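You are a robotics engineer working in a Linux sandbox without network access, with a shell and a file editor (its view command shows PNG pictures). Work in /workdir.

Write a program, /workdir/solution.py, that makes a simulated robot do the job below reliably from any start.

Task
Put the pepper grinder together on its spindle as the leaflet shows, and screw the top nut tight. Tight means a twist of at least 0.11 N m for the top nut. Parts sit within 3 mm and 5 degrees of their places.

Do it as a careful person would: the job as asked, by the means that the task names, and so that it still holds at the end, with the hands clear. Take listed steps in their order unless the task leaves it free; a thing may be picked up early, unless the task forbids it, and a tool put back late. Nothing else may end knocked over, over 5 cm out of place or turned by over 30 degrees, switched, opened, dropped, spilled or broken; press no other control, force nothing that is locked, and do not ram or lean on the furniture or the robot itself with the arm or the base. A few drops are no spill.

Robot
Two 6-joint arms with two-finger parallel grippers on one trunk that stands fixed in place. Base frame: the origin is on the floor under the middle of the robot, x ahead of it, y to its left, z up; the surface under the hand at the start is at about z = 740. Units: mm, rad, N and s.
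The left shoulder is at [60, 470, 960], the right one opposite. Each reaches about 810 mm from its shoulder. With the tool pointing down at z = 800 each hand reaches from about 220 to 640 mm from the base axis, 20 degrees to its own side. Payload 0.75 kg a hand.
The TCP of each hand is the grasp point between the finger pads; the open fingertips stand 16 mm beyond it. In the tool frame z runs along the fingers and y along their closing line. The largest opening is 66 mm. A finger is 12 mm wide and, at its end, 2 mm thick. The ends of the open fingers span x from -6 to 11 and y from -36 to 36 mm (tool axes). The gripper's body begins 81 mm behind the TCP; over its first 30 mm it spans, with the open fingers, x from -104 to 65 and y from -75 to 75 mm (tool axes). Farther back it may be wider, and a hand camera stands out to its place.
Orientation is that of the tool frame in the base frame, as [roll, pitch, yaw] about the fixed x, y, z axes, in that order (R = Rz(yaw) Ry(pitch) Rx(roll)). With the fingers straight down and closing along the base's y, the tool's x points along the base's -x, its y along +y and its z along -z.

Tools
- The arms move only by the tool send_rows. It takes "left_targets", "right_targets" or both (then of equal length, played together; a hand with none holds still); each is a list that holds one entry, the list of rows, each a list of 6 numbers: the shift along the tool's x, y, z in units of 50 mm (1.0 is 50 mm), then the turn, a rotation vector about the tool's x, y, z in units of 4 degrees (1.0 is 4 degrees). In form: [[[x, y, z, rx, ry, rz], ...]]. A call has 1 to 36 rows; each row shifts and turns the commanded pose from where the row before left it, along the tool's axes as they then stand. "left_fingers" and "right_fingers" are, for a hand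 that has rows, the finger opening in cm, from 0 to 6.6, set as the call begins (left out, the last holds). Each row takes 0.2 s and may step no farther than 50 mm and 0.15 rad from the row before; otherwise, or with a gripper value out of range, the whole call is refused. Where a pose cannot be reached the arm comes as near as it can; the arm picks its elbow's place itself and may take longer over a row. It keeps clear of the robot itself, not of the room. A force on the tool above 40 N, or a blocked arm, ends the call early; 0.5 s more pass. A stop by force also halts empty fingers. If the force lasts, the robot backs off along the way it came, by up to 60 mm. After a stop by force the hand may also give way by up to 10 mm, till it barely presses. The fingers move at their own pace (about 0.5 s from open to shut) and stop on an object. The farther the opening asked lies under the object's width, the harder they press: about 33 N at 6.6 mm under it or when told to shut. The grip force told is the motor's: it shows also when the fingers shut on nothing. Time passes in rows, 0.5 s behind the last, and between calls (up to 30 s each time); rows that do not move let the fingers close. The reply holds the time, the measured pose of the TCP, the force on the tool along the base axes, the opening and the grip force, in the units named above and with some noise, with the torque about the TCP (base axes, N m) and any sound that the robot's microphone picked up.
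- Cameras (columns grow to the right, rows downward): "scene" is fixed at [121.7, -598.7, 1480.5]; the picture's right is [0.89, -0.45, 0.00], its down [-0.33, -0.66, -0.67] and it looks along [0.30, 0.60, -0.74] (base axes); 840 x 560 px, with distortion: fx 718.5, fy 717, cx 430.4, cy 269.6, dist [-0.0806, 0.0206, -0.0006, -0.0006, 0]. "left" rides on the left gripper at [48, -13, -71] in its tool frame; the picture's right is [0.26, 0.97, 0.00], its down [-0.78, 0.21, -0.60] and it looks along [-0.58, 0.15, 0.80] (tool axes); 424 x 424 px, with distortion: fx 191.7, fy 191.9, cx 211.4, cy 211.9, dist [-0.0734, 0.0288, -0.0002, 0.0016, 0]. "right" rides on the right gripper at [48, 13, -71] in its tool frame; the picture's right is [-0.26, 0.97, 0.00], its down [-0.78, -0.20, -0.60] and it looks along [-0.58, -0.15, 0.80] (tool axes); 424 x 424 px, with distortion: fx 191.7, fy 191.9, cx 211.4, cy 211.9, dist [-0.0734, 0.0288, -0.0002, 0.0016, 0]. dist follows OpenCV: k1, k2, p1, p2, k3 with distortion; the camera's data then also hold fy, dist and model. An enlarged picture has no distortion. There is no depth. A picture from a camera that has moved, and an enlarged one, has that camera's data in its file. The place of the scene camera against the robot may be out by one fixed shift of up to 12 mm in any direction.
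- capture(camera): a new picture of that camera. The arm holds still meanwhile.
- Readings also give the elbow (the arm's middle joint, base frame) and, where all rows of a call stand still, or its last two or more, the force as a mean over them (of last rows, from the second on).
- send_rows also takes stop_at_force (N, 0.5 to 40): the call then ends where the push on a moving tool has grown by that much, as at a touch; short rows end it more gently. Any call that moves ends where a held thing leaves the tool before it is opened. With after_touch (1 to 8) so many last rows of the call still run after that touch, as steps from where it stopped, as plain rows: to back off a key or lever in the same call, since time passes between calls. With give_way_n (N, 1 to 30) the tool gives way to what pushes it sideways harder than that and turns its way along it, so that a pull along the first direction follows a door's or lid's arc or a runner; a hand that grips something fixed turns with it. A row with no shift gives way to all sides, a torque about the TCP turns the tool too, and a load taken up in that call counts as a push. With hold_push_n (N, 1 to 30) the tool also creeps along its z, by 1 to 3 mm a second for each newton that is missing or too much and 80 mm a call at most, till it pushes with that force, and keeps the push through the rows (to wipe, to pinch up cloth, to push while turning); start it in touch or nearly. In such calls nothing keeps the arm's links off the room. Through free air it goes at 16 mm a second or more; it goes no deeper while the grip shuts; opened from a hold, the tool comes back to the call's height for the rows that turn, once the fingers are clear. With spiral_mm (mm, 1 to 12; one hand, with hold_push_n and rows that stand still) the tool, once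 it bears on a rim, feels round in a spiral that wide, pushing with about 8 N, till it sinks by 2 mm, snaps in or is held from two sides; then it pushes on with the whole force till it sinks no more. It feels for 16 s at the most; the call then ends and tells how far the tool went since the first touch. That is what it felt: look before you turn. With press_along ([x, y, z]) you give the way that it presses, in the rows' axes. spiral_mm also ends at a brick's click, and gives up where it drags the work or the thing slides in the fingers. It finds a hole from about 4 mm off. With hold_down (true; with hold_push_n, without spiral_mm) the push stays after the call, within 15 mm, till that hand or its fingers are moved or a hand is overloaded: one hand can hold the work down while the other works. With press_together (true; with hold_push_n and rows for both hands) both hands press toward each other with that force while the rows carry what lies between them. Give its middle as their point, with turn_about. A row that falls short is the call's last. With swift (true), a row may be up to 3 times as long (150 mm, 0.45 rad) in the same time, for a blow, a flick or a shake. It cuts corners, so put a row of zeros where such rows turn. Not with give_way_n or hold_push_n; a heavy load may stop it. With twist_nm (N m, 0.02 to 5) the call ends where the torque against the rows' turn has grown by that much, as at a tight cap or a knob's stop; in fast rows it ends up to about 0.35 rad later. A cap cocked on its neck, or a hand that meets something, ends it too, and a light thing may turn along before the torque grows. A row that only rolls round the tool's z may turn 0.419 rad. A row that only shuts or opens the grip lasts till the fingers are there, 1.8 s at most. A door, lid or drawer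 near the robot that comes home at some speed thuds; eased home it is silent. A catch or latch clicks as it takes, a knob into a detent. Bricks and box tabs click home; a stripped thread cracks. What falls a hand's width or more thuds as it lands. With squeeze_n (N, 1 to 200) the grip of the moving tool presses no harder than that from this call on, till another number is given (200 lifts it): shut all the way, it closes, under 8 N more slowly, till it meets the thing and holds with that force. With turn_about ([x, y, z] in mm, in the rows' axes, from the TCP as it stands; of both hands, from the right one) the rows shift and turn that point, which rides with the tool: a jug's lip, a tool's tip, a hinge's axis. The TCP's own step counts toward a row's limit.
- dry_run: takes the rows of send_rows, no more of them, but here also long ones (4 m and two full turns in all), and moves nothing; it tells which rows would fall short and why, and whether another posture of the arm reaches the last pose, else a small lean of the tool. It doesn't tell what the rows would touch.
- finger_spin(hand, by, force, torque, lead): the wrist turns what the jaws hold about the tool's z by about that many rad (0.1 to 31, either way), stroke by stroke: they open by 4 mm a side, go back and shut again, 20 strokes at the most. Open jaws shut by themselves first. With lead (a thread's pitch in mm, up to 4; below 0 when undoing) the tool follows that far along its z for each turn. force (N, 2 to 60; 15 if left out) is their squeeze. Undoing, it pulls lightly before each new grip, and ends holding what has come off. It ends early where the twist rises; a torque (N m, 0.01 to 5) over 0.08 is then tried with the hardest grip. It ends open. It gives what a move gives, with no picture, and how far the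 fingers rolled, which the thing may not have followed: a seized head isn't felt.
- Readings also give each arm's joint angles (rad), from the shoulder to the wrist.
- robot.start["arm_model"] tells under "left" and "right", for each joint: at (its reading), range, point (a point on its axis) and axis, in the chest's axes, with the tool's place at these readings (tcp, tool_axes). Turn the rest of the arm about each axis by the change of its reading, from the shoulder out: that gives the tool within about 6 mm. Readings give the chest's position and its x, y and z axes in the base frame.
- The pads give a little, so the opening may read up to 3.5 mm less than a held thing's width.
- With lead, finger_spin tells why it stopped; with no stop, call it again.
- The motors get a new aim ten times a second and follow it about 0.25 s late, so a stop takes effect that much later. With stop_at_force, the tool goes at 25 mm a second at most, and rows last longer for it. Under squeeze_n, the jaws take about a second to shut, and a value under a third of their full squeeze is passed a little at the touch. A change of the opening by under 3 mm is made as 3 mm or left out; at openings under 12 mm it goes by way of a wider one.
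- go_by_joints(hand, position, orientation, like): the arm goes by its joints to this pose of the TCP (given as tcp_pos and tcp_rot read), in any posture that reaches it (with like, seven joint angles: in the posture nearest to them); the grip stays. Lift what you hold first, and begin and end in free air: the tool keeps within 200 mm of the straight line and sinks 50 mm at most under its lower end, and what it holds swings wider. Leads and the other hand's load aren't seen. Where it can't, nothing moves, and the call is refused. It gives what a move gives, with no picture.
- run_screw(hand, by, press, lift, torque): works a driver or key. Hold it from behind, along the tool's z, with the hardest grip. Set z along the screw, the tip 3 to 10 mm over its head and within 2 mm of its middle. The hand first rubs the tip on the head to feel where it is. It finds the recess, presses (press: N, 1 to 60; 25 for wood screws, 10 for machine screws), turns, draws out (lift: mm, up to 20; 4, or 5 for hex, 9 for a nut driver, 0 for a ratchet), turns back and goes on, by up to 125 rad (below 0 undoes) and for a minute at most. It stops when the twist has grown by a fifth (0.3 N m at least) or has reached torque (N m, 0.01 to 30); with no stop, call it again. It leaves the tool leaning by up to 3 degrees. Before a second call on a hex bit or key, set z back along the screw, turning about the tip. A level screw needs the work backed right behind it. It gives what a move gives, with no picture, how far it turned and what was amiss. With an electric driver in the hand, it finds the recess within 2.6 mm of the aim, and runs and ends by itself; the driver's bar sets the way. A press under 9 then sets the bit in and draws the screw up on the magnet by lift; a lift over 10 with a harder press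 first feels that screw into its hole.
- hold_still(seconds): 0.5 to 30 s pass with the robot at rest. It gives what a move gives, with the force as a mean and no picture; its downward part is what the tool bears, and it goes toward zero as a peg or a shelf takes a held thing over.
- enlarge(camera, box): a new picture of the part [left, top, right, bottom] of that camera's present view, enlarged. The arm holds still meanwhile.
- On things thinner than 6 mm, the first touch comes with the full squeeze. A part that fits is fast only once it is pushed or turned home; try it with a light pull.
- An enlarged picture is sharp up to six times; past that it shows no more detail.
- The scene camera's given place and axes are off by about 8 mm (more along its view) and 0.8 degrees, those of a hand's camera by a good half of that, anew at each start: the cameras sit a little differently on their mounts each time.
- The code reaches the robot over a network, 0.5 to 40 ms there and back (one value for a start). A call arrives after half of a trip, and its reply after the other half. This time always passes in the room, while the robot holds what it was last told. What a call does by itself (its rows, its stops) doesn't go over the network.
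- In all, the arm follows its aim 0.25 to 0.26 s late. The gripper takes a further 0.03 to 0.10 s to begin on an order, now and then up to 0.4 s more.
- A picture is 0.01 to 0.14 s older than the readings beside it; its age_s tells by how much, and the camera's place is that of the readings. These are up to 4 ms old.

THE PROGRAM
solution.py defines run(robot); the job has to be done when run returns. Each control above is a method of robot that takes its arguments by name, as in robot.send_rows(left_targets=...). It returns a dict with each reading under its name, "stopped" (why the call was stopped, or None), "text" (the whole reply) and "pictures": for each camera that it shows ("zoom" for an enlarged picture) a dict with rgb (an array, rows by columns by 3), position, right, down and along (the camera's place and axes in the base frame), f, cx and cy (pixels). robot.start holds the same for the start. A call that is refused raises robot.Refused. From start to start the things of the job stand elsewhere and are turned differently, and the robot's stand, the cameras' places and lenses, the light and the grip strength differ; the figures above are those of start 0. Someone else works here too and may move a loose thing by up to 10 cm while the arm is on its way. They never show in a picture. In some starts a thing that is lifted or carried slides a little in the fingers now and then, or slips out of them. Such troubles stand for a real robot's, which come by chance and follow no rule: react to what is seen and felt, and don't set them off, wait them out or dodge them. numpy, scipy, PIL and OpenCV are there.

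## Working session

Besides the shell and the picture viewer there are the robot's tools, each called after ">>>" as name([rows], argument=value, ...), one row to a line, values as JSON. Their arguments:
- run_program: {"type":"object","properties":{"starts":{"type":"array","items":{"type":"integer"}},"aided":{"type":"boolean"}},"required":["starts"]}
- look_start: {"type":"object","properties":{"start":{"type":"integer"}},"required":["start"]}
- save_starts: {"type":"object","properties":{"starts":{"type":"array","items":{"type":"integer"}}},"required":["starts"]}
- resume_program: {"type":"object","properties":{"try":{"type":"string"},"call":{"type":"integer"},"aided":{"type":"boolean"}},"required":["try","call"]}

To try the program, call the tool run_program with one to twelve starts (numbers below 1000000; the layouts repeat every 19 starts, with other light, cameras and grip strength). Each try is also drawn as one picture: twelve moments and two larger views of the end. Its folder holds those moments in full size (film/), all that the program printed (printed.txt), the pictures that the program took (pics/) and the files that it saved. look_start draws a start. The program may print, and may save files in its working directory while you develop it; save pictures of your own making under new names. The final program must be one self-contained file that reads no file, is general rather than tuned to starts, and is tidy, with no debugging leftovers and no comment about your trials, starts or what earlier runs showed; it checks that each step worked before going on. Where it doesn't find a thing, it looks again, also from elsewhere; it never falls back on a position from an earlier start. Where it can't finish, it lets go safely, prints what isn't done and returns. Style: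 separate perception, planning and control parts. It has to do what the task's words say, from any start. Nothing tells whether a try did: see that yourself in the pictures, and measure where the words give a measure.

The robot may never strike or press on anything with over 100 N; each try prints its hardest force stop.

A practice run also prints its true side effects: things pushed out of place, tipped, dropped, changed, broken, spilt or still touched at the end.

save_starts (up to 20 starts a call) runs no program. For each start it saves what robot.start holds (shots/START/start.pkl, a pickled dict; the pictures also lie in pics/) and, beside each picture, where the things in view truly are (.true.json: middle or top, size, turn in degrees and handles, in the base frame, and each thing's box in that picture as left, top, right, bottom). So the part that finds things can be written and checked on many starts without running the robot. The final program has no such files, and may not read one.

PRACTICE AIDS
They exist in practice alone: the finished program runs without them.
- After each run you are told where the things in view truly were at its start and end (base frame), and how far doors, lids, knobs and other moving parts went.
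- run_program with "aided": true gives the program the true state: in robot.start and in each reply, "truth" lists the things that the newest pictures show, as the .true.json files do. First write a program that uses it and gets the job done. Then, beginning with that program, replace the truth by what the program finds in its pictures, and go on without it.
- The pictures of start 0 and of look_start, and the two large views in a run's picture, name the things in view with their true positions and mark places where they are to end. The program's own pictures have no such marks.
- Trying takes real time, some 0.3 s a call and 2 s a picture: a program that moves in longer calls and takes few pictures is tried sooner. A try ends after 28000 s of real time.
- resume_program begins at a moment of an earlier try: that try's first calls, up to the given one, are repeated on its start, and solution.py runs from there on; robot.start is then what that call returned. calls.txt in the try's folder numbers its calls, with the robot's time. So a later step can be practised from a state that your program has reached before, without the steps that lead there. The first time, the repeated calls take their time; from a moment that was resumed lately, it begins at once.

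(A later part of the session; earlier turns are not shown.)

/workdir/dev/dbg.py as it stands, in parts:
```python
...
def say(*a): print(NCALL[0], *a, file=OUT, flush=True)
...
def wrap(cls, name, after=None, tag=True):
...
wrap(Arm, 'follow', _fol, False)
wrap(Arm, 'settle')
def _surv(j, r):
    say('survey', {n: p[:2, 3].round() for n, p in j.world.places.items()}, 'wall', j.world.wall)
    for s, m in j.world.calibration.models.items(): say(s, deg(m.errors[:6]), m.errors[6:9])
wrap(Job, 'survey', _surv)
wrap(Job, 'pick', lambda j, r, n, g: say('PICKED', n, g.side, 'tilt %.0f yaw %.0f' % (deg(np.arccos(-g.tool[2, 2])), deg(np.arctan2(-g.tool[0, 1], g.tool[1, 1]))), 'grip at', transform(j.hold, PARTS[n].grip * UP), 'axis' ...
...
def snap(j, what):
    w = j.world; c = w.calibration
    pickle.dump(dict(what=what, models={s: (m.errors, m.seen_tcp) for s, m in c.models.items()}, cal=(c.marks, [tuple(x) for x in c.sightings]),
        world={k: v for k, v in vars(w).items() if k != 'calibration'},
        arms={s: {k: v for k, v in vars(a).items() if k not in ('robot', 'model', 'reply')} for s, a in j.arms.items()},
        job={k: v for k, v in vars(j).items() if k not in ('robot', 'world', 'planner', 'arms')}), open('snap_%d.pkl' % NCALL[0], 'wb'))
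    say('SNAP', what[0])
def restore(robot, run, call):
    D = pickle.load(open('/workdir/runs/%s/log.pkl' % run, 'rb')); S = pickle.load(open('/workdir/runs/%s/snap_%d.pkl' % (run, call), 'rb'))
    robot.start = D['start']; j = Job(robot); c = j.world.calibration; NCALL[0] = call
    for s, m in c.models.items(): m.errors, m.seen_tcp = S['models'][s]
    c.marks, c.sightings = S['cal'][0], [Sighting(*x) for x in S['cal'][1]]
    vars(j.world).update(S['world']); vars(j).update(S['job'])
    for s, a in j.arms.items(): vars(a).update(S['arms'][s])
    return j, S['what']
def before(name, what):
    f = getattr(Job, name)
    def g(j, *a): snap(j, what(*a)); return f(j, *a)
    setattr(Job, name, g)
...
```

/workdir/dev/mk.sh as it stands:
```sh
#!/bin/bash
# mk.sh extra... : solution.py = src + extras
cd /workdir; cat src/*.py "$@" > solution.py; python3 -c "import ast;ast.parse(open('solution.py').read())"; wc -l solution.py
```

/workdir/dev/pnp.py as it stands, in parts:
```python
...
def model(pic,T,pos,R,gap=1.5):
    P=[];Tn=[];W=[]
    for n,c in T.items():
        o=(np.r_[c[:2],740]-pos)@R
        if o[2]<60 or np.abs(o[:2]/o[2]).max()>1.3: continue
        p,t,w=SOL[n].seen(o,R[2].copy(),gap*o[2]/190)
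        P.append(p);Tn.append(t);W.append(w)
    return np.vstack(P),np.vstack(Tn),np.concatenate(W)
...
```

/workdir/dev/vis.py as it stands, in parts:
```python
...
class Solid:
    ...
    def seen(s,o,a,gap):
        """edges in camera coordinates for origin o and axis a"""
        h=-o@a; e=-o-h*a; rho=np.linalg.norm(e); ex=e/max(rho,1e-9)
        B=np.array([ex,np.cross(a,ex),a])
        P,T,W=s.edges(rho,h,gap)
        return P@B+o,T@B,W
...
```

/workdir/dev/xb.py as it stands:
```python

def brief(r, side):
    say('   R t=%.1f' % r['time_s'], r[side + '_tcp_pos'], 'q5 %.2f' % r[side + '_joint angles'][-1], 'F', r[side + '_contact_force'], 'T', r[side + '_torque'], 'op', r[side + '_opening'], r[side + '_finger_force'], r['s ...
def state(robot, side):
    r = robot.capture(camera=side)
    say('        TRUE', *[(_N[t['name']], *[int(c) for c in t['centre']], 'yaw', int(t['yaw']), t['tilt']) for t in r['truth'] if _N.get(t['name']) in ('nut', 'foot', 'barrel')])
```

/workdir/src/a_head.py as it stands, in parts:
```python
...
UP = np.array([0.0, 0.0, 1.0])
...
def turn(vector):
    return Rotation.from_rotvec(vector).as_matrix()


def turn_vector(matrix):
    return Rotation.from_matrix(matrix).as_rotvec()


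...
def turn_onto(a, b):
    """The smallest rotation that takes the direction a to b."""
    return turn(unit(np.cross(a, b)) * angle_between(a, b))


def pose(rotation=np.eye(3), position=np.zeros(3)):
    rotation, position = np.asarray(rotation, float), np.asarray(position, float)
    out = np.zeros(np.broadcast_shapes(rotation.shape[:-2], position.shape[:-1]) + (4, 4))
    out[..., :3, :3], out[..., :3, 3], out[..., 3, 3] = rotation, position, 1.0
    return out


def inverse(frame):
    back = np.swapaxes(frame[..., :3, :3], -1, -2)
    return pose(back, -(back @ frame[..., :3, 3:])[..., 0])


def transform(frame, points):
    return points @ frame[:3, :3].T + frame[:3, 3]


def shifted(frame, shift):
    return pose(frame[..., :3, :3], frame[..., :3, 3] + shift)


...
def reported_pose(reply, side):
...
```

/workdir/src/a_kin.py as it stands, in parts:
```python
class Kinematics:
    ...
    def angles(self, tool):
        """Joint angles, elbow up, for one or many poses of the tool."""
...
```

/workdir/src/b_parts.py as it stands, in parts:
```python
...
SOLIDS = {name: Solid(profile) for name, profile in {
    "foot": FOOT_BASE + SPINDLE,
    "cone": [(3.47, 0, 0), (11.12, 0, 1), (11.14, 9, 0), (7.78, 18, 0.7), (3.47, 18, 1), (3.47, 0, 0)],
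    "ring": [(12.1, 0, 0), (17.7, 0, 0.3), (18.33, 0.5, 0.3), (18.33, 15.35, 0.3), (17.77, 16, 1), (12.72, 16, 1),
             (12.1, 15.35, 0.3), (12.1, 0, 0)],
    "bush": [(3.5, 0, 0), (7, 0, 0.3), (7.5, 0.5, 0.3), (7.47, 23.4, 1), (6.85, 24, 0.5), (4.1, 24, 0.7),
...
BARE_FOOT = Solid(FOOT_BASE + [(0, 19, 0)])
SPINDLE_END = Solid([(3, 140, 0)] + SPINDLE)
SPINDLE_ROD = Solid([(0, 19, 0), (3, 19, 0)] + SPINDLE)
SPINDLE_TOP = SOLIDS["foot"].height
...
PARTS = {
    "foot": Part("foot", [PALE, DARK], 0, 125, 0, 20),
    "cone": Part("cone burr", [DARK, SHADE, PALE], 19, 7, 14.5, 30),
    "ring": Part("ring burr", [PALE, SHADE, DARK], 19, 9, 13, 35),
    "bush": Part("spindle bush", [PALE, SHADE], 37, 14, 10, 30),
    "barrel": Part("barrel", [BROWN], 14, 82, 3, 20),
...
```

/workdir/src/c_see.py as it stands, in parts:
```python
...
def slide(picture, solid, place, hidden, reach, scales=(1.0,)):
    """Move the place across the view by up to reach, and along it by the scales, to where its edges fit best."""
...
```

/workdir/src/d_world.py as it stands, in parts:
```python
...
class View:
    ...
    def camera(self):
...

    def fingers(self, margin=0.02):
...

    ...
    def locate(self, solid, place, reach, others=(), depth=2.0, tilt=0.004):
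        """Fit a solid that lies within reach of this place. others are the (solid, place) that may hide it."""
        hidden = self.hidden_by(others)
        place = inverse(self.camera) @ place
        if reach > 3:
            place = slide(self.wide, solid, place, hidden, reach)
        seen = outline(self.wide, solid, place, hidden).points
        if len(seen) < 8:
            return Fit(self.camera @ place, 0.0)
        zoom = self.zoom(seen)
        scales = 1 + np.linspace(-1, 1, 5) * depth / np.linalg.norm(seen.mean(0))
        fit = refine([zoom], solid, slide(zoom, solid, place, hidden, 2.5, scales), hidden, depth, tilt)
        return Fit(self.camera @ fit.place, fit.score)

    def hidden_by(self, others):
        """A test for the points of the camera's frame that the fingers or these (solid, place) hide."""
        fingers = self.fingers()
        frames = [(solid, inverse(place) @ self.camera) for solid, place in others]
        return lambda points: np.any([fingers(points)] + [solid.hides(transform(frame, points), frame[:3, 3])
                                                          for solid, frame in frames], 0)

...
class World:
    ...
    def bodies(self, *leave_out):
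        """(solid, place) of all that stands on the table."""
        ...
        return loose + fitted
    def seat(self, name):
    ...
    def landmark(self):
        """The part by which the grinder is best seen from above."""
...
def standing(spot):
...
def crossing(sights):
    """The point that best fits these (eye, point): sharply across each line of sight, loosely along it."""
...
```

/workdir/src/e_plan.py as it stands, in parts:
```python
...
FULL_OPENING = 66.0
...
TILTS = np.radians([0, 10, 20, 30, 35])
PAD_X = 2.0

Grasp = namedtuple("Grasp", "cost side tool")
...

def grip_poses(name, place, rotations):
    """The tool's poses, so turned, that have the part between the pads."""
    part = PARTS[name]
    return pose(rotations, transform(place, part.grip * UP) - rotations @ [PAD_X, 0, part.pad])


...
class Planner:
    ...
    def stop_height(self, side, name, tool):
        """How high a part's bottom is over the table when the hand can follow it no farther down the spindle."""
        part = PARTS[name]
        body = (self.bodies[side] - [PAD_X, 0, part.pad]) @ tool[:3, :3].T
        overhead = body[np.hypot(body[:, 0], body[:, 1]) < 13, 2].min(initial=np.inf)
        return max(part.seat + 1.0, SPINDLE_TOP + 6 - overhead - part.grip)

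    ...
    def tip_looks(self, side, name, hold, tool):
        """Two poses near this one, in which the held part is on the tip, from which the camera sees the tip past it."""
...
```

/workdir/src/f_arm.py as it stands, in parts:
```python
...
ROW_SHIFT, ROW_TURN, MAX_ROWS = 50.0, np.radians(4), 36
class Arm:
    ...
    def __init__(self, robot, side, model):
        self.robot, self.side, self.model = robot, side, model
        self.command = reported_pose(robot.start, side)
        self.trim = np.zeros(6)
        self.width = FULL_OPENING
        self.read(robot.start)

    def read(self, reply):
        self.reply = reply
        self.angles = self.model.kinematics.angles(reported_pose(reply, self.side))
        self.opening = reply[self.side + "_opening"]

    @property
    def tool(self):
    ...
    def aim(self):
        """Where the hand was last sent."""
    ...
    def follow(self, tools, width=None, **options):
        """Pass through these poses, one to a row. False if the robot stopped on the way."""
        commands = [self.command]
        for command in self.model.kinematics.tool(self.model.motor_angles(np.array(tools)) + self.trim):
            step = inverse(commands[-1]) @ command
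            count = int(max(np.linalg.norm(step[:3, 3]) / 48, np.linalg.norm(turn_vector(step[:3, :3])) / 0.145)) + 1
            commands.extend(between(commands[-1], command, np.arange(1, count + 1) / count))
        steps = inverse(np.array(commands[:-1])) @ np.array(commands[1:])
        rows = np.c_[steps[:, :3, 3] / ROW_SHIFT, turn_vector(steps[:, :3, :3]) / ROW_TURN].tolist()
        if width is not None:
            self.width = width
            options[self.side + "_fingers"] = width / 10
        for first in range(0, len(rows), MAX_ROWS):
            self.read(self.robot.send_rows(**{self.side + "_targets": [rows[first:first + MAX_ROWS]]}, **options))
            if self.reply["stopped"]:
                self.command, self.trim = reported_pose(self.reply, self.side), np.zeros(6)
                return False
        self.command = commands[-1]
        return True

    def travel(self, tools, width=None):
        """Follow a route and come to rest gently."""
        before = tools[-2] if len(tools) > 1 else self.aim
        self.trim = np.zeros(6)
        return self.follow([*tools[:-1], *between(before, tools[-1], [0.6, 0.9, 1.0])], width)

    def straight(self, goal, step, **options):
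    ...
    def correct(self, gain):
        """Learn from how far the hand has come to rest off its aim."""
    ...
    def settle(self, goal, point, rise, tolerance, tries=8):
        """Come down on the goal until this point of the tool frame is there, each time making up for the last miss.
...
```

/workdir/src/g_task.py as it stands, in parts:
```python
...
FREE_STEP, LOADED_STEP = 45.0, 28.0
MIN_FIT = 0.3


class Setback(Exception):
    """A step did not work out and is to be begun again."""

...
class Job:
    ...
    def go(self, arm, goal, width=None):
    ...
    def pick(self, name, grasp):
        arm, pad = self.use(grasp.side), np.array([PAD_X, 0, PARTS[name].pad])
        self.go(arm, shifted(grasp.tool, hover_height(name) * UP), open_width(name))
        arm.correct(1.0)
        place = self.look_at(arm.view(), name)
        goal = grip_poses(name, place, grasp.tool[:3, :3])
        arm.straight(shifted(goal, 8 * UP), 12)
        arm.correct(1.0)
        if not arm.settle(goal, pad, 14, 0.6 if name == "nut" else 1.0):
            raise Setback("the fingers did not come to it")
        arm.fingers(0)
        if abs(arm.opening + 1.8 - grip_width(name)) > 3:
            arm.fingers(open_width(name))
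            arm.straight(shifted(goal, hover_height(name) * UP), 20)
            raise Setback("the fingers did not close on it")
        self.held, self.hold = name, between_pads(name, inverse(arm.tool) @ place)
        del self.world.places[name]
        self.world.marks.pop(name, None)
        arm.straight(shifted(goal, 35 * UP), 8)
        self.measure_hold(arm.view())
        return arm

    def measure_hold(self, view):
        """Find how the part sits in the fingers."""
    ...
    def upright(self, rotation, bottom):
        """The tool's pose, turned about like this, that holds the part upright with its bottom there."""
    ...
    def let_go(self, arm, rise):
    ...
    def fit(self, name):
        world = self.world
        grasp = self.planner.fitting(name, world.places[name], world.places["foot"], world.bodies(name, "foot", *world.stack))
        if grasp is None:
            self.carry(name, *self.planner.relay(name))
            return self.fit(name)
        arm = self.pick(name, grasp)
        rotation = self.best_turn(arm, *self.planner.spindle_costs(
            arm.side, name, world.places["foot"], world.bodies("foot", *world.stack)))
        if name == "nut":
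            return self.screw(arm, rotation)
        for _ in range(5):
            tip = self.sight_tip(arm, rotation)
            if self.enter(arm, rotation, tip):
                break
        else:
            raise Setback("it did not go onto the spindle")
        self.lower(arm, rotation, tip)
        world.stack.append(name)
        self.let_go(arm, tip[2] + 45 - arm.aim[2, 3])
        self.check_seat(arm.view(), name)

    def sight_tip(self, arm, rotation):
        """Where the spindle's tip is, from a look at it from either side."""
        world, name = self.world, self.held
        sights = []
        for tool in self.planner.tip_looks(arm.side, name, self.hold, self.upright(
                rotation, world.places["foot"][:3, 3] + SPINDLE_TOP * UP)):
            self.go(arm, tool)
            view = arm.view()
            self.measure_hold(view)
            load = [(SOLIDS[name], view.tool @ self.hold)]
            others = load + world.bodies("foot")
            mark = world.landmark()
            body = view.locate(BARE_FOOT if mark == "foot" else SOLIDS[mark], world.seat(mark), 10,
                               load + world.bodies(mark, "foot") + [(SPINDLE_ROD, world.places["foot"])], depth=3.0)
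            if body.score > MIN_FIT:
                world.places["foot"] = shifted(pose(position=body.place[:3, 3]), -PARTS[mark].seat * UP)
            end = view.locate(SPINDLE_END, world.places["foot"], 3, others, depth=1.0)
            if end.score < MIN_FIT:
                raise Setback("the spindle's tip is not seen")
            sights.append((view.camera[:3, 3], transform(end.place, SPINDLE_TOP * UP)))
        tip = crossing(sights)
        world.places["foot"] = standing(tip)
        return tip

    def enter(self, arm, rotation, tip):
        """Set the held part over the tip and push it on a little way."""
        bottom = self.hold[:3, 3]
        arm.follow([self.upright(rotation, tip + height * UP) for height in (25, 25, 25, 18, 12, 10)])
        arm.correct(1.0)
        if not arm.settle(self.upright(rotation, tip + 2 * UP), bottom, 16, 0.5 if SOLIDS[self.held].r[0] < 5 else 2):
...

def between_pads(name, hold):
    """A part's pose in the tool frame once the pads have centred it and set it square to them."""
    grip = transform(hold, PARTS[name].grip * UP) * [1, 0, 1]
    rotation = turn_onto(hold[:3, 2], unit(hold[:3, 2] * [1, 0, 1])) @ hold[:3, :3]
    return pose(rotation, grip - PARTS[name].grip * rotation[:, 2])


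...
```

```bash
cd /workdir && cut -c1-260 runs/017_start11/out.txt | grep -E " R t|TRUE|STOP|heard|Error"
```

```text
431    R t=396.3 [343.6, 5.1, 924.5] q5 -0.01 F [7.8, -13.2, 11.1] T [0.22, 0.32, 0.04] op 19.4 27.5  
432    R t=397.6 [343.7, 5.0, 924.5] q5 -0.01 F [8.1, -12.2, 11.9] T [0.23, 0.27, 0.03] op 19.4 26.7  
433    R t=400.1 [343.3, 4.1, 924.2] q5 -2.62 F [4.3, -7.2, 12.7] T [0.08, 0.21, 0.07] op 19.4 26.8  
434         TRUE ('foot', 340, 3, 824, 'yaw', 83, 1) ('barrel', 340, 4, 802, 'yaw', -179, 1) ('nut', 341, 1, 913, 'yaw', 89, 1)
435    R t=401.3 [342.7, 5.2, 918.4] q5 -2.62 F [1.4, -4.4, 4.4] T [0.24, 0.14, 0.05] op 30.4 0.1  
436    R t=402.0 [342.7, 5.1, 917.9] q5 -2.65 F [2.6, -4.9, 3.8] T [0.23, 0.15, 0.03] op 30.4 0.0  
437    R t=403.1 [343.7, 5.8, 917.6] q5 -2.65 F [-0.3, 1.0, 3.0] T [-0.08, -0.02, -0.01] op 18.6 27.0  
438    R t=404.1 [344.3, 5.2, 917.4] q5 -3.05 F [7.6, -12.3, 11.5] T [0.22, 0.29, 0.03] op 18.6 26.9  
439         TRUE ('foot', 340, 4, 824, 'yaw', 83, 0) ('barrel', 340, 4, 802, 'yaw', -180, 0) ('nut', 340, 4, 913, 'yaw', 64, 0)
440    R t=405.3 [342.0, 5.4, 913.8] q5 -3.05 F [-3.7, 6.6, 1.9] T [0.01, -0.05, 0.03] op 29.6 0.1  
441    R t=406.0 [342.0, 5.4, 913.7] q5 -3.05 F [-3.8, 6.5, 0.6] T [0.0, -0.05, -0.01] op 29.6 0.0  
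442    R t=407.1 [342.5, 5.7, 913.4] q5 -3.06 F [-5.8, 9.7, 1.9] T [-0.26, -0.06, 0.03] op 18.6 26.2  
443    R t=407.9 [342.4, 5.6, 913.4] q5 -3.06 F [-6.0, 9.6, 0.5] T [-0.23, -0.04, 0.0] op 18.6 26.7  
444         TRUE ('foot', 339, 5, 824, 'yaw', 83, 0) ('barrel', 339, 5, 802, 'yaw', 180, 0) ('nut', 338, 4, 913, 'yaw', 63, 1)
445    R t=409.1 [341.9, 4.9, 912.8] q5 -3.06 F [4.0, -5.1, 3.5] T [0.31, 0.1, 0.02] op 29.6 0.0  
446    R t=409.8 [341.9, 4.9, 912.7] q5 -3.06 F [-1.9, 4.0, 0.4] T [-0.21, -0.17, -0.02] op 29.6 0.1  
447    R t=410.9 [342.6, 5.3, 912.8] q5 -3.06 F [-2.7, 5.3, 2.2] T [-0.33, -0.09, -0.04] op 18.6 27.2  
448    R t=411.7 [342.6, 5.3, 912.8] q5 -3.06 F [-2.1, 5.5, 1.9] T [-0.29, -0.09, -0.05] op 18.6 26.6  
449         TRUE ('foot', 339, 4, 824, 'yaw', 83, 0) ('barrel', 340, 5, 802, 'yaw', 180, 0) ('nut', 338, 4, 913, 'yaw', 63, 0)
450    R t=412.9 [341.7, 5.1, 912.5] q5 -3.06 F [-1.9, 3.5, 0.3] T [-0.23, -0.17, -0.02] op 29.6 0.0  
451    R t=413.6 [340.9, 5.1, 911.0] q5 -3.06 F [3.1, -5.3, 3.6] T [0.21, 0.23, 0.0] op 29.6 0.1  
452    R t=414.7 [340.7, 5.9, 910.9] q5 -3.06 F [-4.7, 10.4, -0.6] T [-0.27, -0.13, -0.04] op 18.8 27.1  
453    R t=415.5 [340.7, 5.9, 910.9] q5 -3.06 F [-5.0, 10.1, 0.0] T [-0.3, -0.12, 0.0] op 18.8 26.7  
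454         TRUE ('foot', 338, 4, 824, 'yaw', 82, 1) ('barrel', 339, 5, 802, 'yaw', 180, 1) ('nut', 337, 4, 913, 'yaw', 62, 1)
455    R t=416.7 [341.0, 5.2, 910.8] q5 -3.06 F [4.3, -8.5, 3.2] T [0.27, 0.13, 0.04] op 29.9 0.1  
456    R t=417.4 [340.7, 5.1, 910.7] q5 -3.06 F [4.0, -6.7, 3.6] T [0.28, 0.12, -0.01] op 29.9 0.1  
457    R t=418.5 [341.1, 5.3, 910.6] q5 -3.06 F [0.1, 0.9, 0.5] T [-0.19, 0.11, -0.01] op 18.6 27.2  
458    R t=419.3 [341.1, 5.4, 910.6] q5 -3.06 F [0.0, 0.6, 1.2] T [-0.2, 0.1, -0.01] op 18.6 26.7  
459         TRUE ('foot', 338, 4, 824, 'yaw', 82, 1) ('barrel', 339, 3, 802, 'yaw', 179, 1) ('nut', 337, 3, 913, 'yaw', 62, 1)
460    R t=420.5 [340.2, 5.2, 910.4] q5 -3.06 F [-0.3, 0.3, 1.3] T [-0.01, -0.1, -0.01] op 29.6 0.0  
461    R t=421.2 [340.2, 5.2, 910.3] q5 -3.06 F [0.4, -1.5, 1.4] T [0.04, -0.09, -0.06] op 29.6 0.0  
462    R t=422.3 [340.6, 5.5, 910.2] q5 -3.06 F [0.8, -0.2, 1.3] T [-0.11, 0.16, 0.02] op 18.6 27.0  
463    R t=423.1 [340.6, 5.5, 910.2] q5 -3.06 F [0.9, 0.2, 2.1] T [-0.14, 0.14, 0.01] op 18.6 27.3  
464         TRUE ('foot', 338, 3, 824, 'yaw', 81, 1) ('barrel', 338, 3, 802, 'yaw', 178, 1) ('nut', 337, 3, 913, 'yaw', 61, 1)
465    R t=424.3 [338.8, 4.3, 908.4] q5 -3.06 F [4.8, -7.9, 2.8] T [0.13, 0.04, -0.01] op 29.6 0.0  
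466    R t=425.0 [338.5, 4.4, 908.4] q5 -3.06 F [-1.4, 2.7, -0.2] T [-0.29, -0.06, -0.01] op 29.6 0.0  
467    R t=426.1 [338.6, 5.8, 908.5] q5 -3.06 F [-2.6, 7.1, 0.5] T [-0.01, 0.12, 0.04] op 17.7 27.1  
468    R t=426.9 [338.6, 5.8, 908.5] q5 -3.06 F [-2.3, 7.3, 0.3] T [0.04, 0.1, 0.05] op 17.7 27.4  
469         TRUE ('foot', 338, 3, 824, 'yaw', 81, 1) ('barrel', 338, 3, 802, 'yaw', 178, 1) ('nut', 336, 2, 913, 'yaw', 60, 1)
470    R t=428.1 [338.3, 5.5, 908.3] q5 -3.06 F [-2.8, 5.4, -0.9] T [-0.06, 0.07, 0.04] op 29.9 0.5  
471    R t=428.8 [338.3, 5.5, 908.2] q5 -3.06 F [-2.2, 4.5, -1.7] T [-0.02, 0.08, 0.02] op 29.9 0.6  
472    R t=429.9 [338.6, 5.6, 908.3] q5 -3.06 F [-3.1, 5.5, -0.1] T [-0.03, 0.05, 0.03] op 17.7 27.3  
473    R t=430.7 [338.6, 5.6, 908.3] q5 -3.06 F [-2.9, 6.2, 0.6] T [-0.07, 0.06, -0.02] op 17.7 26.4  
474         TRUE ('foot', 339, 3, 825, 'yaw', 81, 2) ('barrel', 340, 3, 803, 'yaw', 178, 2) ('nut', 336, 1, 913, 'yaw', 60, 2)
475    R t=431.9 [338.5, 5.6, 908.1] q5 -3.06 F [1.5, -0.5, 0.4] T [0.04, 0.11, 0.0] op 29.9 0.5  
476    R t=432.6 [338.6, 5.6, 908.1] q5 -3.06 F [-1.8, 5.8, -1.1] T [-0.07, 0.05, 0.0] op 29.9 0.0  
477    R t=433.7 [338.8, 5.7, 908.1] q5 -3.06 F [-2.4, 5.6, -0.7] T [-0.07, 0.01, 0.04] op 17.7 27.0  
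```

```bash
cd /workdir && cat > dev/x5.py <<'E'
def experiment(robot):
    j, (_, side, rot, tip) = restore(robot, '016_start11', 430)
    last = [None]
    def rows(rs, label, **k):
        r = robot.send_rows(**{side + '_targets': [rs]}, **k); say(label, k); brief(r, side); last[0] = r; return r
    def roll(to, step, down=0, **k):
        a = to + last[0][side + '_joint angles'][-1]; n = int(abs(a) / step) + 1
        return rows([[0, 0, down / 50 / n, 0, 0, a / n / ROW_TURN]] * n, 'roll %.2f' % a, **k)
    def press(f):
        d = 0
        while last[0][side + '_contact_force'][2] < f and d < 20:
            s = np.clip((f + 1 - last[0][side + '_contact_force'][2]) / 3, .7, 3); d += s
            rows([[0, 0, s / 100, 0, 0, 0]] * 2, 'press')
        say('   pressed', d); return d
    Z = [[0] * 6]
    rows(Z * 2, 'still'); d = 4
    for stroke in range(10):
        r = roll(2.6, 0.3, down=.8, twist_nm=0.2); state(robot, side)
        if r['stopped']: break
        rows([[0, 0, -d / 100, 0, 0, 0]] * 2, 'unload')
        rows(Z * 2, 'open', **{side + '_fingers': 3.6})
        roll(-2.6, 0.41)
        rows(Z * 2, 'shut', **{side + '_fingers': 0})
        d = press(10)
    snap(j, ('seated', side, rot, tip))
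E
dev/mk.sh dev/dbg.py dev/xb.py dev/x5.py
```

```text
1491 solution.py
```

>>> resume_program(try="016_start11", call=430, aided=true)

```text
start 11: the program ran to its end; ended at 510 s after 79 calls; force stops 0; side effects: pm nut is still touched; picture: runs/018_start11/film.png
truly, at the start (base frame, mm): pepper grinder foot middle [429.0, 18.0, 823.0], turned 94.0 degrees; cone burr middle [354.0, 116.0, 749.0], turned -3.0 degrees; ring burr middle [331.0, -205.0, 748.0], turned -64.0 degrees; spindle bush middle [438.0, 168.0, 752.0], turned 38.0 degrees; pepper grinder barrel middle [416.0, 239.0, 787.0], turned 176.0 degrees; spindle guide middle [453.0, -69.0, 747.0], turned -119.0 degrees; pepper grinder head middle [524.0, 306.0, 756.0], turned 79.0 degrees; brass collar middle [489.0, 154.0, 744.0], turned -25.0 degrees; top nut middle [461.0, 93.0, 750.0], turned -100.0 degrees; leaflet middle [674.0, -15.0, 873.0], turned -90.0 degrees; leaflet middle [666.0, 410.0, 873.0], turned 90.0 degrees
truly, at the end (base frame, mm): pepper grinder foot middle [341.0, -5.0, 824.0], turned -147.0 degrees; pepper grinder barrel middle [342.0, -4.0, 802.0], turned -49.0 degrees; spindle guide middle [342.0, -6.0, 850.0], turned 49.0 degrees; pepper grinder head middle [341.0, -7.0, 874.0], turned 133.0 degrees; brass collar middle [341.0, -7.0, 894.0], turned 113.0 degrees; top nut middle [341.0, -7.0, 908.0], turned 5.0 degrees; leaflet middle [674.0, -15.0, 873.0], turned -90.0 degrees
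```

```bash
cd /workdir && cut -c1-260 runs/018_start11/out.txt | grep -A2 -E "roll [0-9]|pressed|STOP|heard|Error" | grep -vE "^--|roll"; sed -n 1,30p runs/018_start11/out.txt | grep " R t"
```

```text
432    R t=398.6 [342.5, 4.3, 924.4] q5 -2.60 F [-0.6, 2.3, 5.0] T [-0.3, -0.18, 0.01] op 19.4 27.0  
433         TRUE ('foot', 340, 3, 824, 'yaw', 83, 1) ('barrel', 340, 4, 802, 'yaw', -179, 1) ('nut', 340, 1, 913, 'yaw', 91, 1)
442    pressed 5.433333333333334
443    R t=413.9 [346.7, 4.7, 921.4] q5 -2.59 F [10.0, -15.4, 10.3] T [0.17, 0.31, 0.03] op 20.0 27.2  
444         TRUE ('foot', 342, 3, 824, 'yaw', 77, 0) ('barrel', 342, 4, 802, 'yaw', 174, 0) ('nut', 342, 3, 912, 'yaw', 153, 0)
452    pressed 6.7333333333333325
453    R t=428.0 [346.0, 5.1, 921.1] q5 -2.59 F [4.7, -7.5, 8.1] T [0.23, 0.15, 0.03] op 19.4 27.1  
454         TRUE ('foot', 342, 3, 823, 'yaw', 77, 0) ('barrel', 341, 3, 801, 'yaw', 174, 0) ('nut', 342, 3, 911, 'yaw', -141, 0)
461    pressed 7.533333333333333
462    R t=441.3 [345.4, 5.3, 921.1] q5 -2.60 F [2.3, -1.8, 5.0] T [-0.19, -0.1, 0.03] op 19.7 26.7  
463         TRUE ('foot', 342, 3, 824, 'yaw', 77, 0) ('barrel', 341, 3, 802, 'yaw', 174, 0) ('nut', 342, 3, 910, 'yaw', -80, 0)
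470    pressed 3.433333333333333
471    R t=454.9 [344.8, 6.0, 922.3] q5 -2.59 F [-7.6, 13.4, -0.5] T [-0.31, -0.21, 0.0] op 19.1 26.9  
472         TRUE ('foot', 341, 4, 824, 'yaw', 76, 1) ('barrel', 340, 3, 802, 'yaw', 174, 1) ('nut', 339, 5, 910, 'yaw', -13, 1)
478    pressed 5.033333333333333
479    R t=467.6 [344.4, 4.9, 920.5] q5 -2.59 F [-0.9, -0.3, 3.4] T [-0.32, 0.02, 0.0] op 19.1 27.1  
480         TRUE ('foot', 341, 3, 823, 'yaw', 73, 0) ('barrel', 340, 3, 801, 'yaw', 171, 0) ('nut', 341, 3, 908, 'yaw', 47, 0)
487    pressed 6.6000000000000005
488    R t=480.9 [342.7, 4.8, 919.1] q5 -2.58 F [8.0, -12.9, 8.5] T [0.14, 0.32, 0.06] op 20.0 26.5  
489         TRUE ('foot', 340, 3, 824, 'yaw', 71, 0) ('barrel', 339, 2, 802, 'yaw', 170, 0) ('nut', 340, 2, 908, 'yaw', 110, 0)
499    pressed 8.566666666666666
500    R t=497.1 [342.5, 4.4, 919.5] q5 -2.58 F [1.4, -3.5, 6.6] T [-0.02, 0.05, 0.12] op 19.1 26.5  
501         TRUE ('foot', 336, 3, 823, 'yaw', 8, 0) ('barrel', 336, 4, 801, 'yaw', 106, 0) ('nut', 336, 3, 907, 'yaw', 175, 0)
507    pressed 2.033333333333333
508    STOPPED send_rows stopped in row 14 (left hand): the held thing left the tool; the commanded pose is now the measured one
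508    R t=510.1 [345.7, 8.2, 924.0] q5 -1.12 F [-6.0, 10.7, -3.0] T [-0.12, -0.04, -0.01] op 0.0 21.1 stopped in row 14 (left hand): the held thing left the tool; the commanded pose is now the measured one {'stopped in row 14 (left hand)': 'the held thing lef
509         TRUE ('foot', 341, -5, 824, 'yaw', -147, 2) ('barrel', 342, -4, 802, 'yaw', -49, 2) ('nut', 341, -7, 908, 'yaw', 5, 2)
431    R t=396.3 [343.6, 5.0, 924.4] q5 -0.01 F [8.3, -12.8, 11.2] T [0.21, 0.26, 0.0] op 19.4 26.4  
432    R t=398.6 [342.5, 4.3, 924.4] q5 -2.60 F [-0.6, 2.3, 5.0] T [-0.3, -0.18, 0.01] op 19.4 27.0  
434    R t=399.6 [341.4, 5.7, 924.2] q5 -2.60 F [-7.6, 12.5, -1.9] T [-0.32, -0.22, 0.03] op 19.4 27.0  
435    R t=400.8 [342.2, 5.8, 923.9] q5 -2.60 F [-1.6, 2.4, 2.2] T [0.05, 0.15, 0.04] op 36.5 0.1  
436    R t=403.9 [341.5, 5.4, 923.0] q5 2.60 F [-10.5, 18.1, -3.2] T [-0.25, -0.15, -0.04] op 36.5 0.1  
437    R t=405.0 [341.9, 5.2, 922.9] q5 2.60 F [3.0, -3.6, 3.2] T [0.3, 0.25, 0.02] op 20.0 27.1  
438    R t=406.0 [343.0, 4.9, 922.7] q5 2.60 F [6.2, -11.8, 9.3] T [0.29, 0.25, -0.01] op 20.0 27.5  
439    R t=406.9 [343.0, 4.9, 922.7] q5 2.60 F [7.6, -12.4, 9.2] T [0.26, 0.29, 0.01] op 20.0 27.0  
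440    R t=407.9 [343.0, 4.9, 922.7] q5 2.60 F [6.8, -10.9, 9.0] T [0.26, 0.26, 0.01] op 20.0 27.4  
441    R t=408.8 [343.0, 4.9, 922.7] q5 2.60 F [6.4, -10.3, 8.8] T [0.24, 0.25, 0.04] op 20.0 26.9  
442    R t=409.7 [343.1, 4.9, 922.6] q5 2.60 F [8.3, -13.7, 11.3] T [0.27, 0.33, 0.03] op 20.0 27.3  
443    R t=413.9 [346.7, 4.7, 921.4] q5 -2.59 F [10.0, -15.4, 10.3] T [0.17, 0.31, 0.03] op 20.0 27.2  
445    R t=414.9 [345.2, 5.9, 921.8] q5 -2.60 F [-3.8, 7.9, -0.5] T [-0.36, -0.18, -0.01] op 20.0 26.6  
```

```bash
cd /workdir && python3 - <<'E'
p='src/f_arm.py'; s=open(p).read()
s=s.replace('''        self.opening = reply[self.side + "_opening"]
''','''        self.opening = reply[self.side + "_opening"]
        self.push = reply[self.side + "_contact_force"][2]
''')
old=s[s.index('        steps = inverse(np.array(commands[:-1]))'):s.index('    def travel(')]
new='''        return self.send(inverse(np.array(commands[:-1])) @ np.array(commands[1:]), width, **options)

    def send(self, steps, width=None, **options):
        """Make these steps, each in the tool's axes. False if the robot stopped on the way."""
        rows = np.c_[steps[:, :3, 3] / ROW_SHIFT, turn_vector(steps[:, :3, :3]) / ROW_TURN].tolist()
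        if width is not None:
            options[self.side + "_fingers"] = width / 10
        for first in range(0, len(rows), MAX_ROWS):
            self.read(self.robot.send_rows(**{self.side + "_targets": [rows[first:first + MAX_ROWS]]}, **options))
            if self.reply["stopped"]:
                self.take_stand()
                return False
        for step in steps:
            self.command = self.command @ step
        return True

    def take_stand(self):
        """Go on from where the hand stands, after the robot has changed its command by itself."""
        self.command, self.trim = reported_pose(self.reply, self.side), np.zeros(6)

    def roll_to(self, angle, step, **options):
        """Turn the last joint alone."""
        swing = angle - self.model.kinematics.angles(self.command)[5]
        count = int(abs(swing) / step) + 1
        return self.send(pose(turn(np.full((count, 1), swing / count) * UP)), **options)

    def bear_down(self, force):
        down = -reported_pose(self.reply, self.side)[2, :3]
        self.send(pose(position=np.zeros((8, 3))), hold_push_n=force, press_along=down.tolist())

    def ease_off(self):
        """Take back a push until only the joints' friction is left of it."""
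        self.take_stand()
        for _ in range(12):
            if self.push < 4:
                break
            self.straight(shifted(self.aim, np.clip(self.push / 4, 1.5, 5) * UP), 2)
        self.take_stand()

'''
s=s.replace(old,new).replace("        self.width = FULL_OPENING\n","")
open(p,'w').write(s)

p='src/d_world.py'; s=open(p).read()
s=s.replace('''            place = slide(self.wide, solid, place, hidden, reach)
''','''            place = self.level(slide(self.wide, solid, place, hidden, reach), place, solid)
''')
s=s.replace('''    def hidden_by(self, others):''','''    def level(self, place, before, solid):
        """Move a place along the line of sight to the height that it had before."""
        middle, old = (transform(each, solid.height / 2 * UP) for each in (place, before))
        up = self.camera[2, :3]
        return shifted(place, middle * np.clip((old - middle) @ up / min(middle @ up, -1.0), -0.1, 0.1))

    def hidden_by(self, others):''')
open(p,'w').write(s)

p='src/e_plan.py'; s=open(p).read()
s=s.replace("PAD_X = 2.0\n","")
s=s.replace("rotations @ [PAD_X, 0, part.pad])","rotations @ pad_point(name))")
s=s.replace('''    part = PARTS[name]
    return pose(rotations, transform(place, part.grip * UP)''','''    return pose(rotations, transform(place, PARTS[name].grip * UP)''')
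s=s.replace("[PAD_X, 0, part.pad])","pad_point(name))")
s=s.replace('''def grip_poses(''','''def pad_point(name):
    """Where a part is held, in the tool frame: mid-pad, but the nut on the wrist's axis."""
    return np.array([0.0 if name == "nut" else 2.0, 0.0, PARTS[name].pad])


def grip_poses(''')
s=s.replace("part.seat + 1.0,","part.seat + 2.0,")
open(p,'w').write(s)

p='src/g_task.py'; s=open(p).read()
s=s.replace("np.array([PAD_X, 0, PARTS[name].pad])","pad_point(name)")
s=s.replace("MIN_FIT = 0.3\n","MIN_FIT = 0.3\nTOUCH = 9.0\nROLL_SPAN = 2.6\nTIGHT_TWIST = 0.2\n")
old=s[s.index('        if name == "nut":\n            return self.screw'):s.index('def between_pads')]
new='''        for _ in range(5):
            tip = self.sight_tip(arm, rotation)
            if self.enter(arm, rotation, tip):
                break
        else:
            raise Setback("it did not go onto the spindle")
        if name == "nut":
            return self.screw(arm, rotation)
        self.lower(arm, rotation, tip)
        world.stack.append(name)
        self.let_go(arm, tip[2] + 45 - arm.aim[2, 3])
        self.check_seat(arm.view(), name)

    def sight_grinder(self, view, load=()):
        """Bring the grinder's place up to date. False if it is not seen."""
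        world, mark = self.world, self.world.landmark()
        others = [*load, *world.bodies(mark, "foot"), (SPINDLE_ROD, world.places["foot"])]
        fit = view.locate(BARE_FOOT if mark == "foot" else SOLIDS[mark], world.seat(mark), 10, others)
        if fit.score > MIN_FIT:
            world.places["foot"] = pose(position=fit.place[:3, 3] - PARTS[mark].seat * UP)
        return fit.score > MIN_FIT

    def sight_tip(self, arm, rotation):
        """Where the spindle's tip is, from a look at it from either side."""
        world, name = self.world, self.held
        sights = []
        for tool in self.planner.tip_looks(arm.side, name, self.hold, self.upright(
                rotation, world.places["foot"][:3, 3] + SPINDLE_TOP * UP)):
            self.go(arm, tool)
            view = arm.view()
            self.measure_hold(view)
            load = [(SOLIDS[name], view.tool @ self.hold)]
            self.sight_grinder(view, load)
            end = view.locate(SPINDLE_END, world.places["foot"], 4, load + world.bodies("foot"), depth=1.0)
            if end.score < MIN_FIT:
                raise Setback("the spindle's tip is not seen")
            sights.append((view.camera[:3, 3], transform(end.place, SPINDLE_TOP * UP)))
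        tip = crossing(sights)
        world.places["foot"] = standing(tip)
        return tip

    def enter(self, arm, rotation, tip):
        """Set the held part over the tip and push it on a little way."""
        name = self.held
        arm.follow([self.upright(rotation, tip + height * UP) for height in (25, 25, 25, 18, 12, 10)])
        arm.correct(1.0)
        for _ in range(3):
            bottom = self.hold[:3, 3]
            if not arm.settle(self.upright(rotation, tip + 2 * UP), bottom, 16, 0.5 if SOLIDS[name].r[0] < 5 else 2):
                return False
            self.measure_hold(arm.view())
            if np.linalg.norm(self.hold[:2, 3] - bottom[:2]) < 0.6:
                break
        for depth in np.arange(1, 22, 2.0):
            arm.straight(self.upright(rotation, tip - depth * UP), 2)
            reached = tip[2] - transform(arm.tool, bottom)[2]
            if reached > 6 or arm.push > TOUCH:
                break
        if reached > (2.5 if name == "nut" else 6):
            return True
        arm.straight(self.upright(rotation, tip + 25 * UP), 10)
        return False

    def lower(self, arm, rotation, tip):
        """Follow the spindle down as far as the hand can."""
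        name, bottom = self.held, self.hold[:3, 3]
        low = tip[2] - SPINDLE_TOP + self.planner.stop_height(arm.side, name, pose(rotation))
        for _ in range(30):
            arm.correct(0.6)
            height = transform(arm.aim, bottom)[2]
            if transform(arm.tool, bottom)[2] < low + 1.5 or arm.push > TOUCH:
                break
            arm.straight(self.upright(rotation, np.r_[tip[:2], max(height - 15, low)]), 5)

    def check_seat(self, view, name):
        world = self.world
        fit = view.locate(SOLIDS[name], world.seat(name), 4, world.bodies(name))

    def screw(self, arm, rotation):
        """Run the nut down, stroke by stroke, until it is tight."""
        world, gap = self.world, 6.5
        for _ in range(14):
            push = 5 if gap > 2 else 22
            start = arm.angles[5]
            arm.bear_down(push)
            tight = not arm.roll_to(ROLL_SPAN, 0.3 if gap > 2 else 0.15, hold_push_n=push, twist_nm=TIGHT_TWIST)
            gap = max(gap - (arm.angles[5] - start) / (2 * np.pi), 0)
            arm.ease_off()
            self.held = "nut"
            self.let_go(arm, 25)
            if tight:
                return
            arm.roll_to(-ROLL_SPAN, 0.41)
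            view = arm.view()
            self.sight_grinder(view, [(SOLIDS["nut"], shifted(world.seat("nut"), gap * UP))])
            fit = view.locate(SOLIDS["nut"], shifted(world.seat("nut"), gap * UP), 3, depth=1.0)
            goal = grip_poses("nut", fit.place, turn_onto(arm.tool[:3, 2], -UP) @ arm.tool[:3, :3])
            arm.straight(shifted(goal, 8 * UP), 12)
            arm.correct(1.0)
            arm.settle(goal, pad_point("nut"), 14, 0.6)
            arm.fingers(0)


'''
s=s.replace(old,new)
open(p,'w').write(s)
p='dev/dbg.py'; s=open(p).read()
s=s.replace("wrap(Arm, 'settle')","""wrap(Arm, 'settle')
def _rl(a, r, *x, **k):
    say('    ROLL' if len(x) > 1 else '    BEAR', x, k, 'q5 %.2f' % a.angles[5], a.tool[:3, 3], 'F', a.reply[a.side + '_contact_force'], 'T', a.reply[a.side + '_torque'], 'op', a.opening, a.reply[a.side + '_finger_force'])
wrap(Arm, 'roll_to', _rl); wrap(Arm, 'bear_down', _rl); wrap(Arm, 'ease_off')
wrap(Job, 'sight_grinder', lambda j, r, *a: say('      true', *[(n, *[int(c) for c in TRUTH[n]['centre']], int(TRUTH[n]['yaw']), TRUTH[n]['tilt']) for n in ('foot', 'nut') if n in TRUTH]), False)""")
open(p,'w').write(s)
E
dev/mk.sh dev/dbg.py; python3 - <<'E'
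import pickle
D=pickle.load(open('/workdir/runs/013_start5/log.pkl','rb')); last=None; pos=None
for i,l in enumerate(D['log']):
    if 'time_s' in l['r']: pos=(l['r']['time_s'],l['r'].get('left_tcp_pos'),l['r'].get('right_tcp_pos'))
    for t in l['r'].get('truth') or []:
        if t['name']=='spindle guide' and l['name']=='capture' : print(i+1,l['tag'],t['centre'],pos) if i>200 else 0
E
```

```text
1534 solution.py
212  [502.0, -241.0, 747.0] (184.1, [273.6, 451.7, 1048.4], [322.2, -22.9, 934.4])
216 pick [502.0, -241.0, 747.0] (192.6, [444.8, 107.3, 810.5], [276.6, -452.6, 1047.2])
225 pick [502.0, -241.0, 747.0] (203.0, [445.1, 105.0, 786.6], [277.0, -452.6, 1048.0])
228 sight_tip [502.0, -241.0, 747.0] (208.2, [334.1, -36.9, 952.9], [276.9, -452.6, 1048.6])
233 sight_tip [502.0, -241.0, 747.0] (210.1, [335.4, 10.9, 944.0], [276.9, -452.6, 1048.7])
249  [502.0, -241.0, 747.0] (229.1, [328.5, -8.7, 932.0], [276.9, -452.6, 1049.1])
252 pick [502.0, -241.0, 747.0] (233.4, [400.7, 21.9, 878.7], [276.9, -452.6, 1049.1])
258 pick [502.0, -241.0, 747.0] (239.6, [394.0, 26.2, 838.6], [276.8, -452.5, 1049.1])
261 sight_tip [502.0, -241.0, 747.0] (244.2, [330.2, -66.0, 1016.8], [276.8, -452.5, 1049.1])
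265 sight_tip [502.0, -241.0, 747.0] (246.0, [359.2, -16.4, 998.7], [276.8, -452.5, 1049.1])
278  [502.0, -241.0, 747.0] (257.9, [331.6, -17.3, 964.1], [276.7, -452.5, 1049.2])
282 pick [440.0, -295.0, 747.0] (264.5, [273.3, 452.6, 1046.0], [497.6, -242.5, 806.7])
285 pick [440.0, -295.0, 747.0] (265.8, [273.2, 452.7, 1045.9], [497.9, -242.5, 806.6])
288 pick [440.0, -295.0, 747.0] (267.1, [273.2, 452.8, 1046.1], [498.0, -242.4, 806.6])
291 pick [440.0, -295.0, 747.0] (268.5, [273.2, 452.8, 1046.2], [498.1, -242.5, 806.7])
294 pick [440.0, -295.0, 747.0] (269.8, [273.2, 452.8, 1046.3], [498.2, -242.3, 806.7])
297 pick [440.0, -295.0, 747.0] (271.1, [273.2, 452.9, 1046.4], [498.3, -242.2, 806.7])
```

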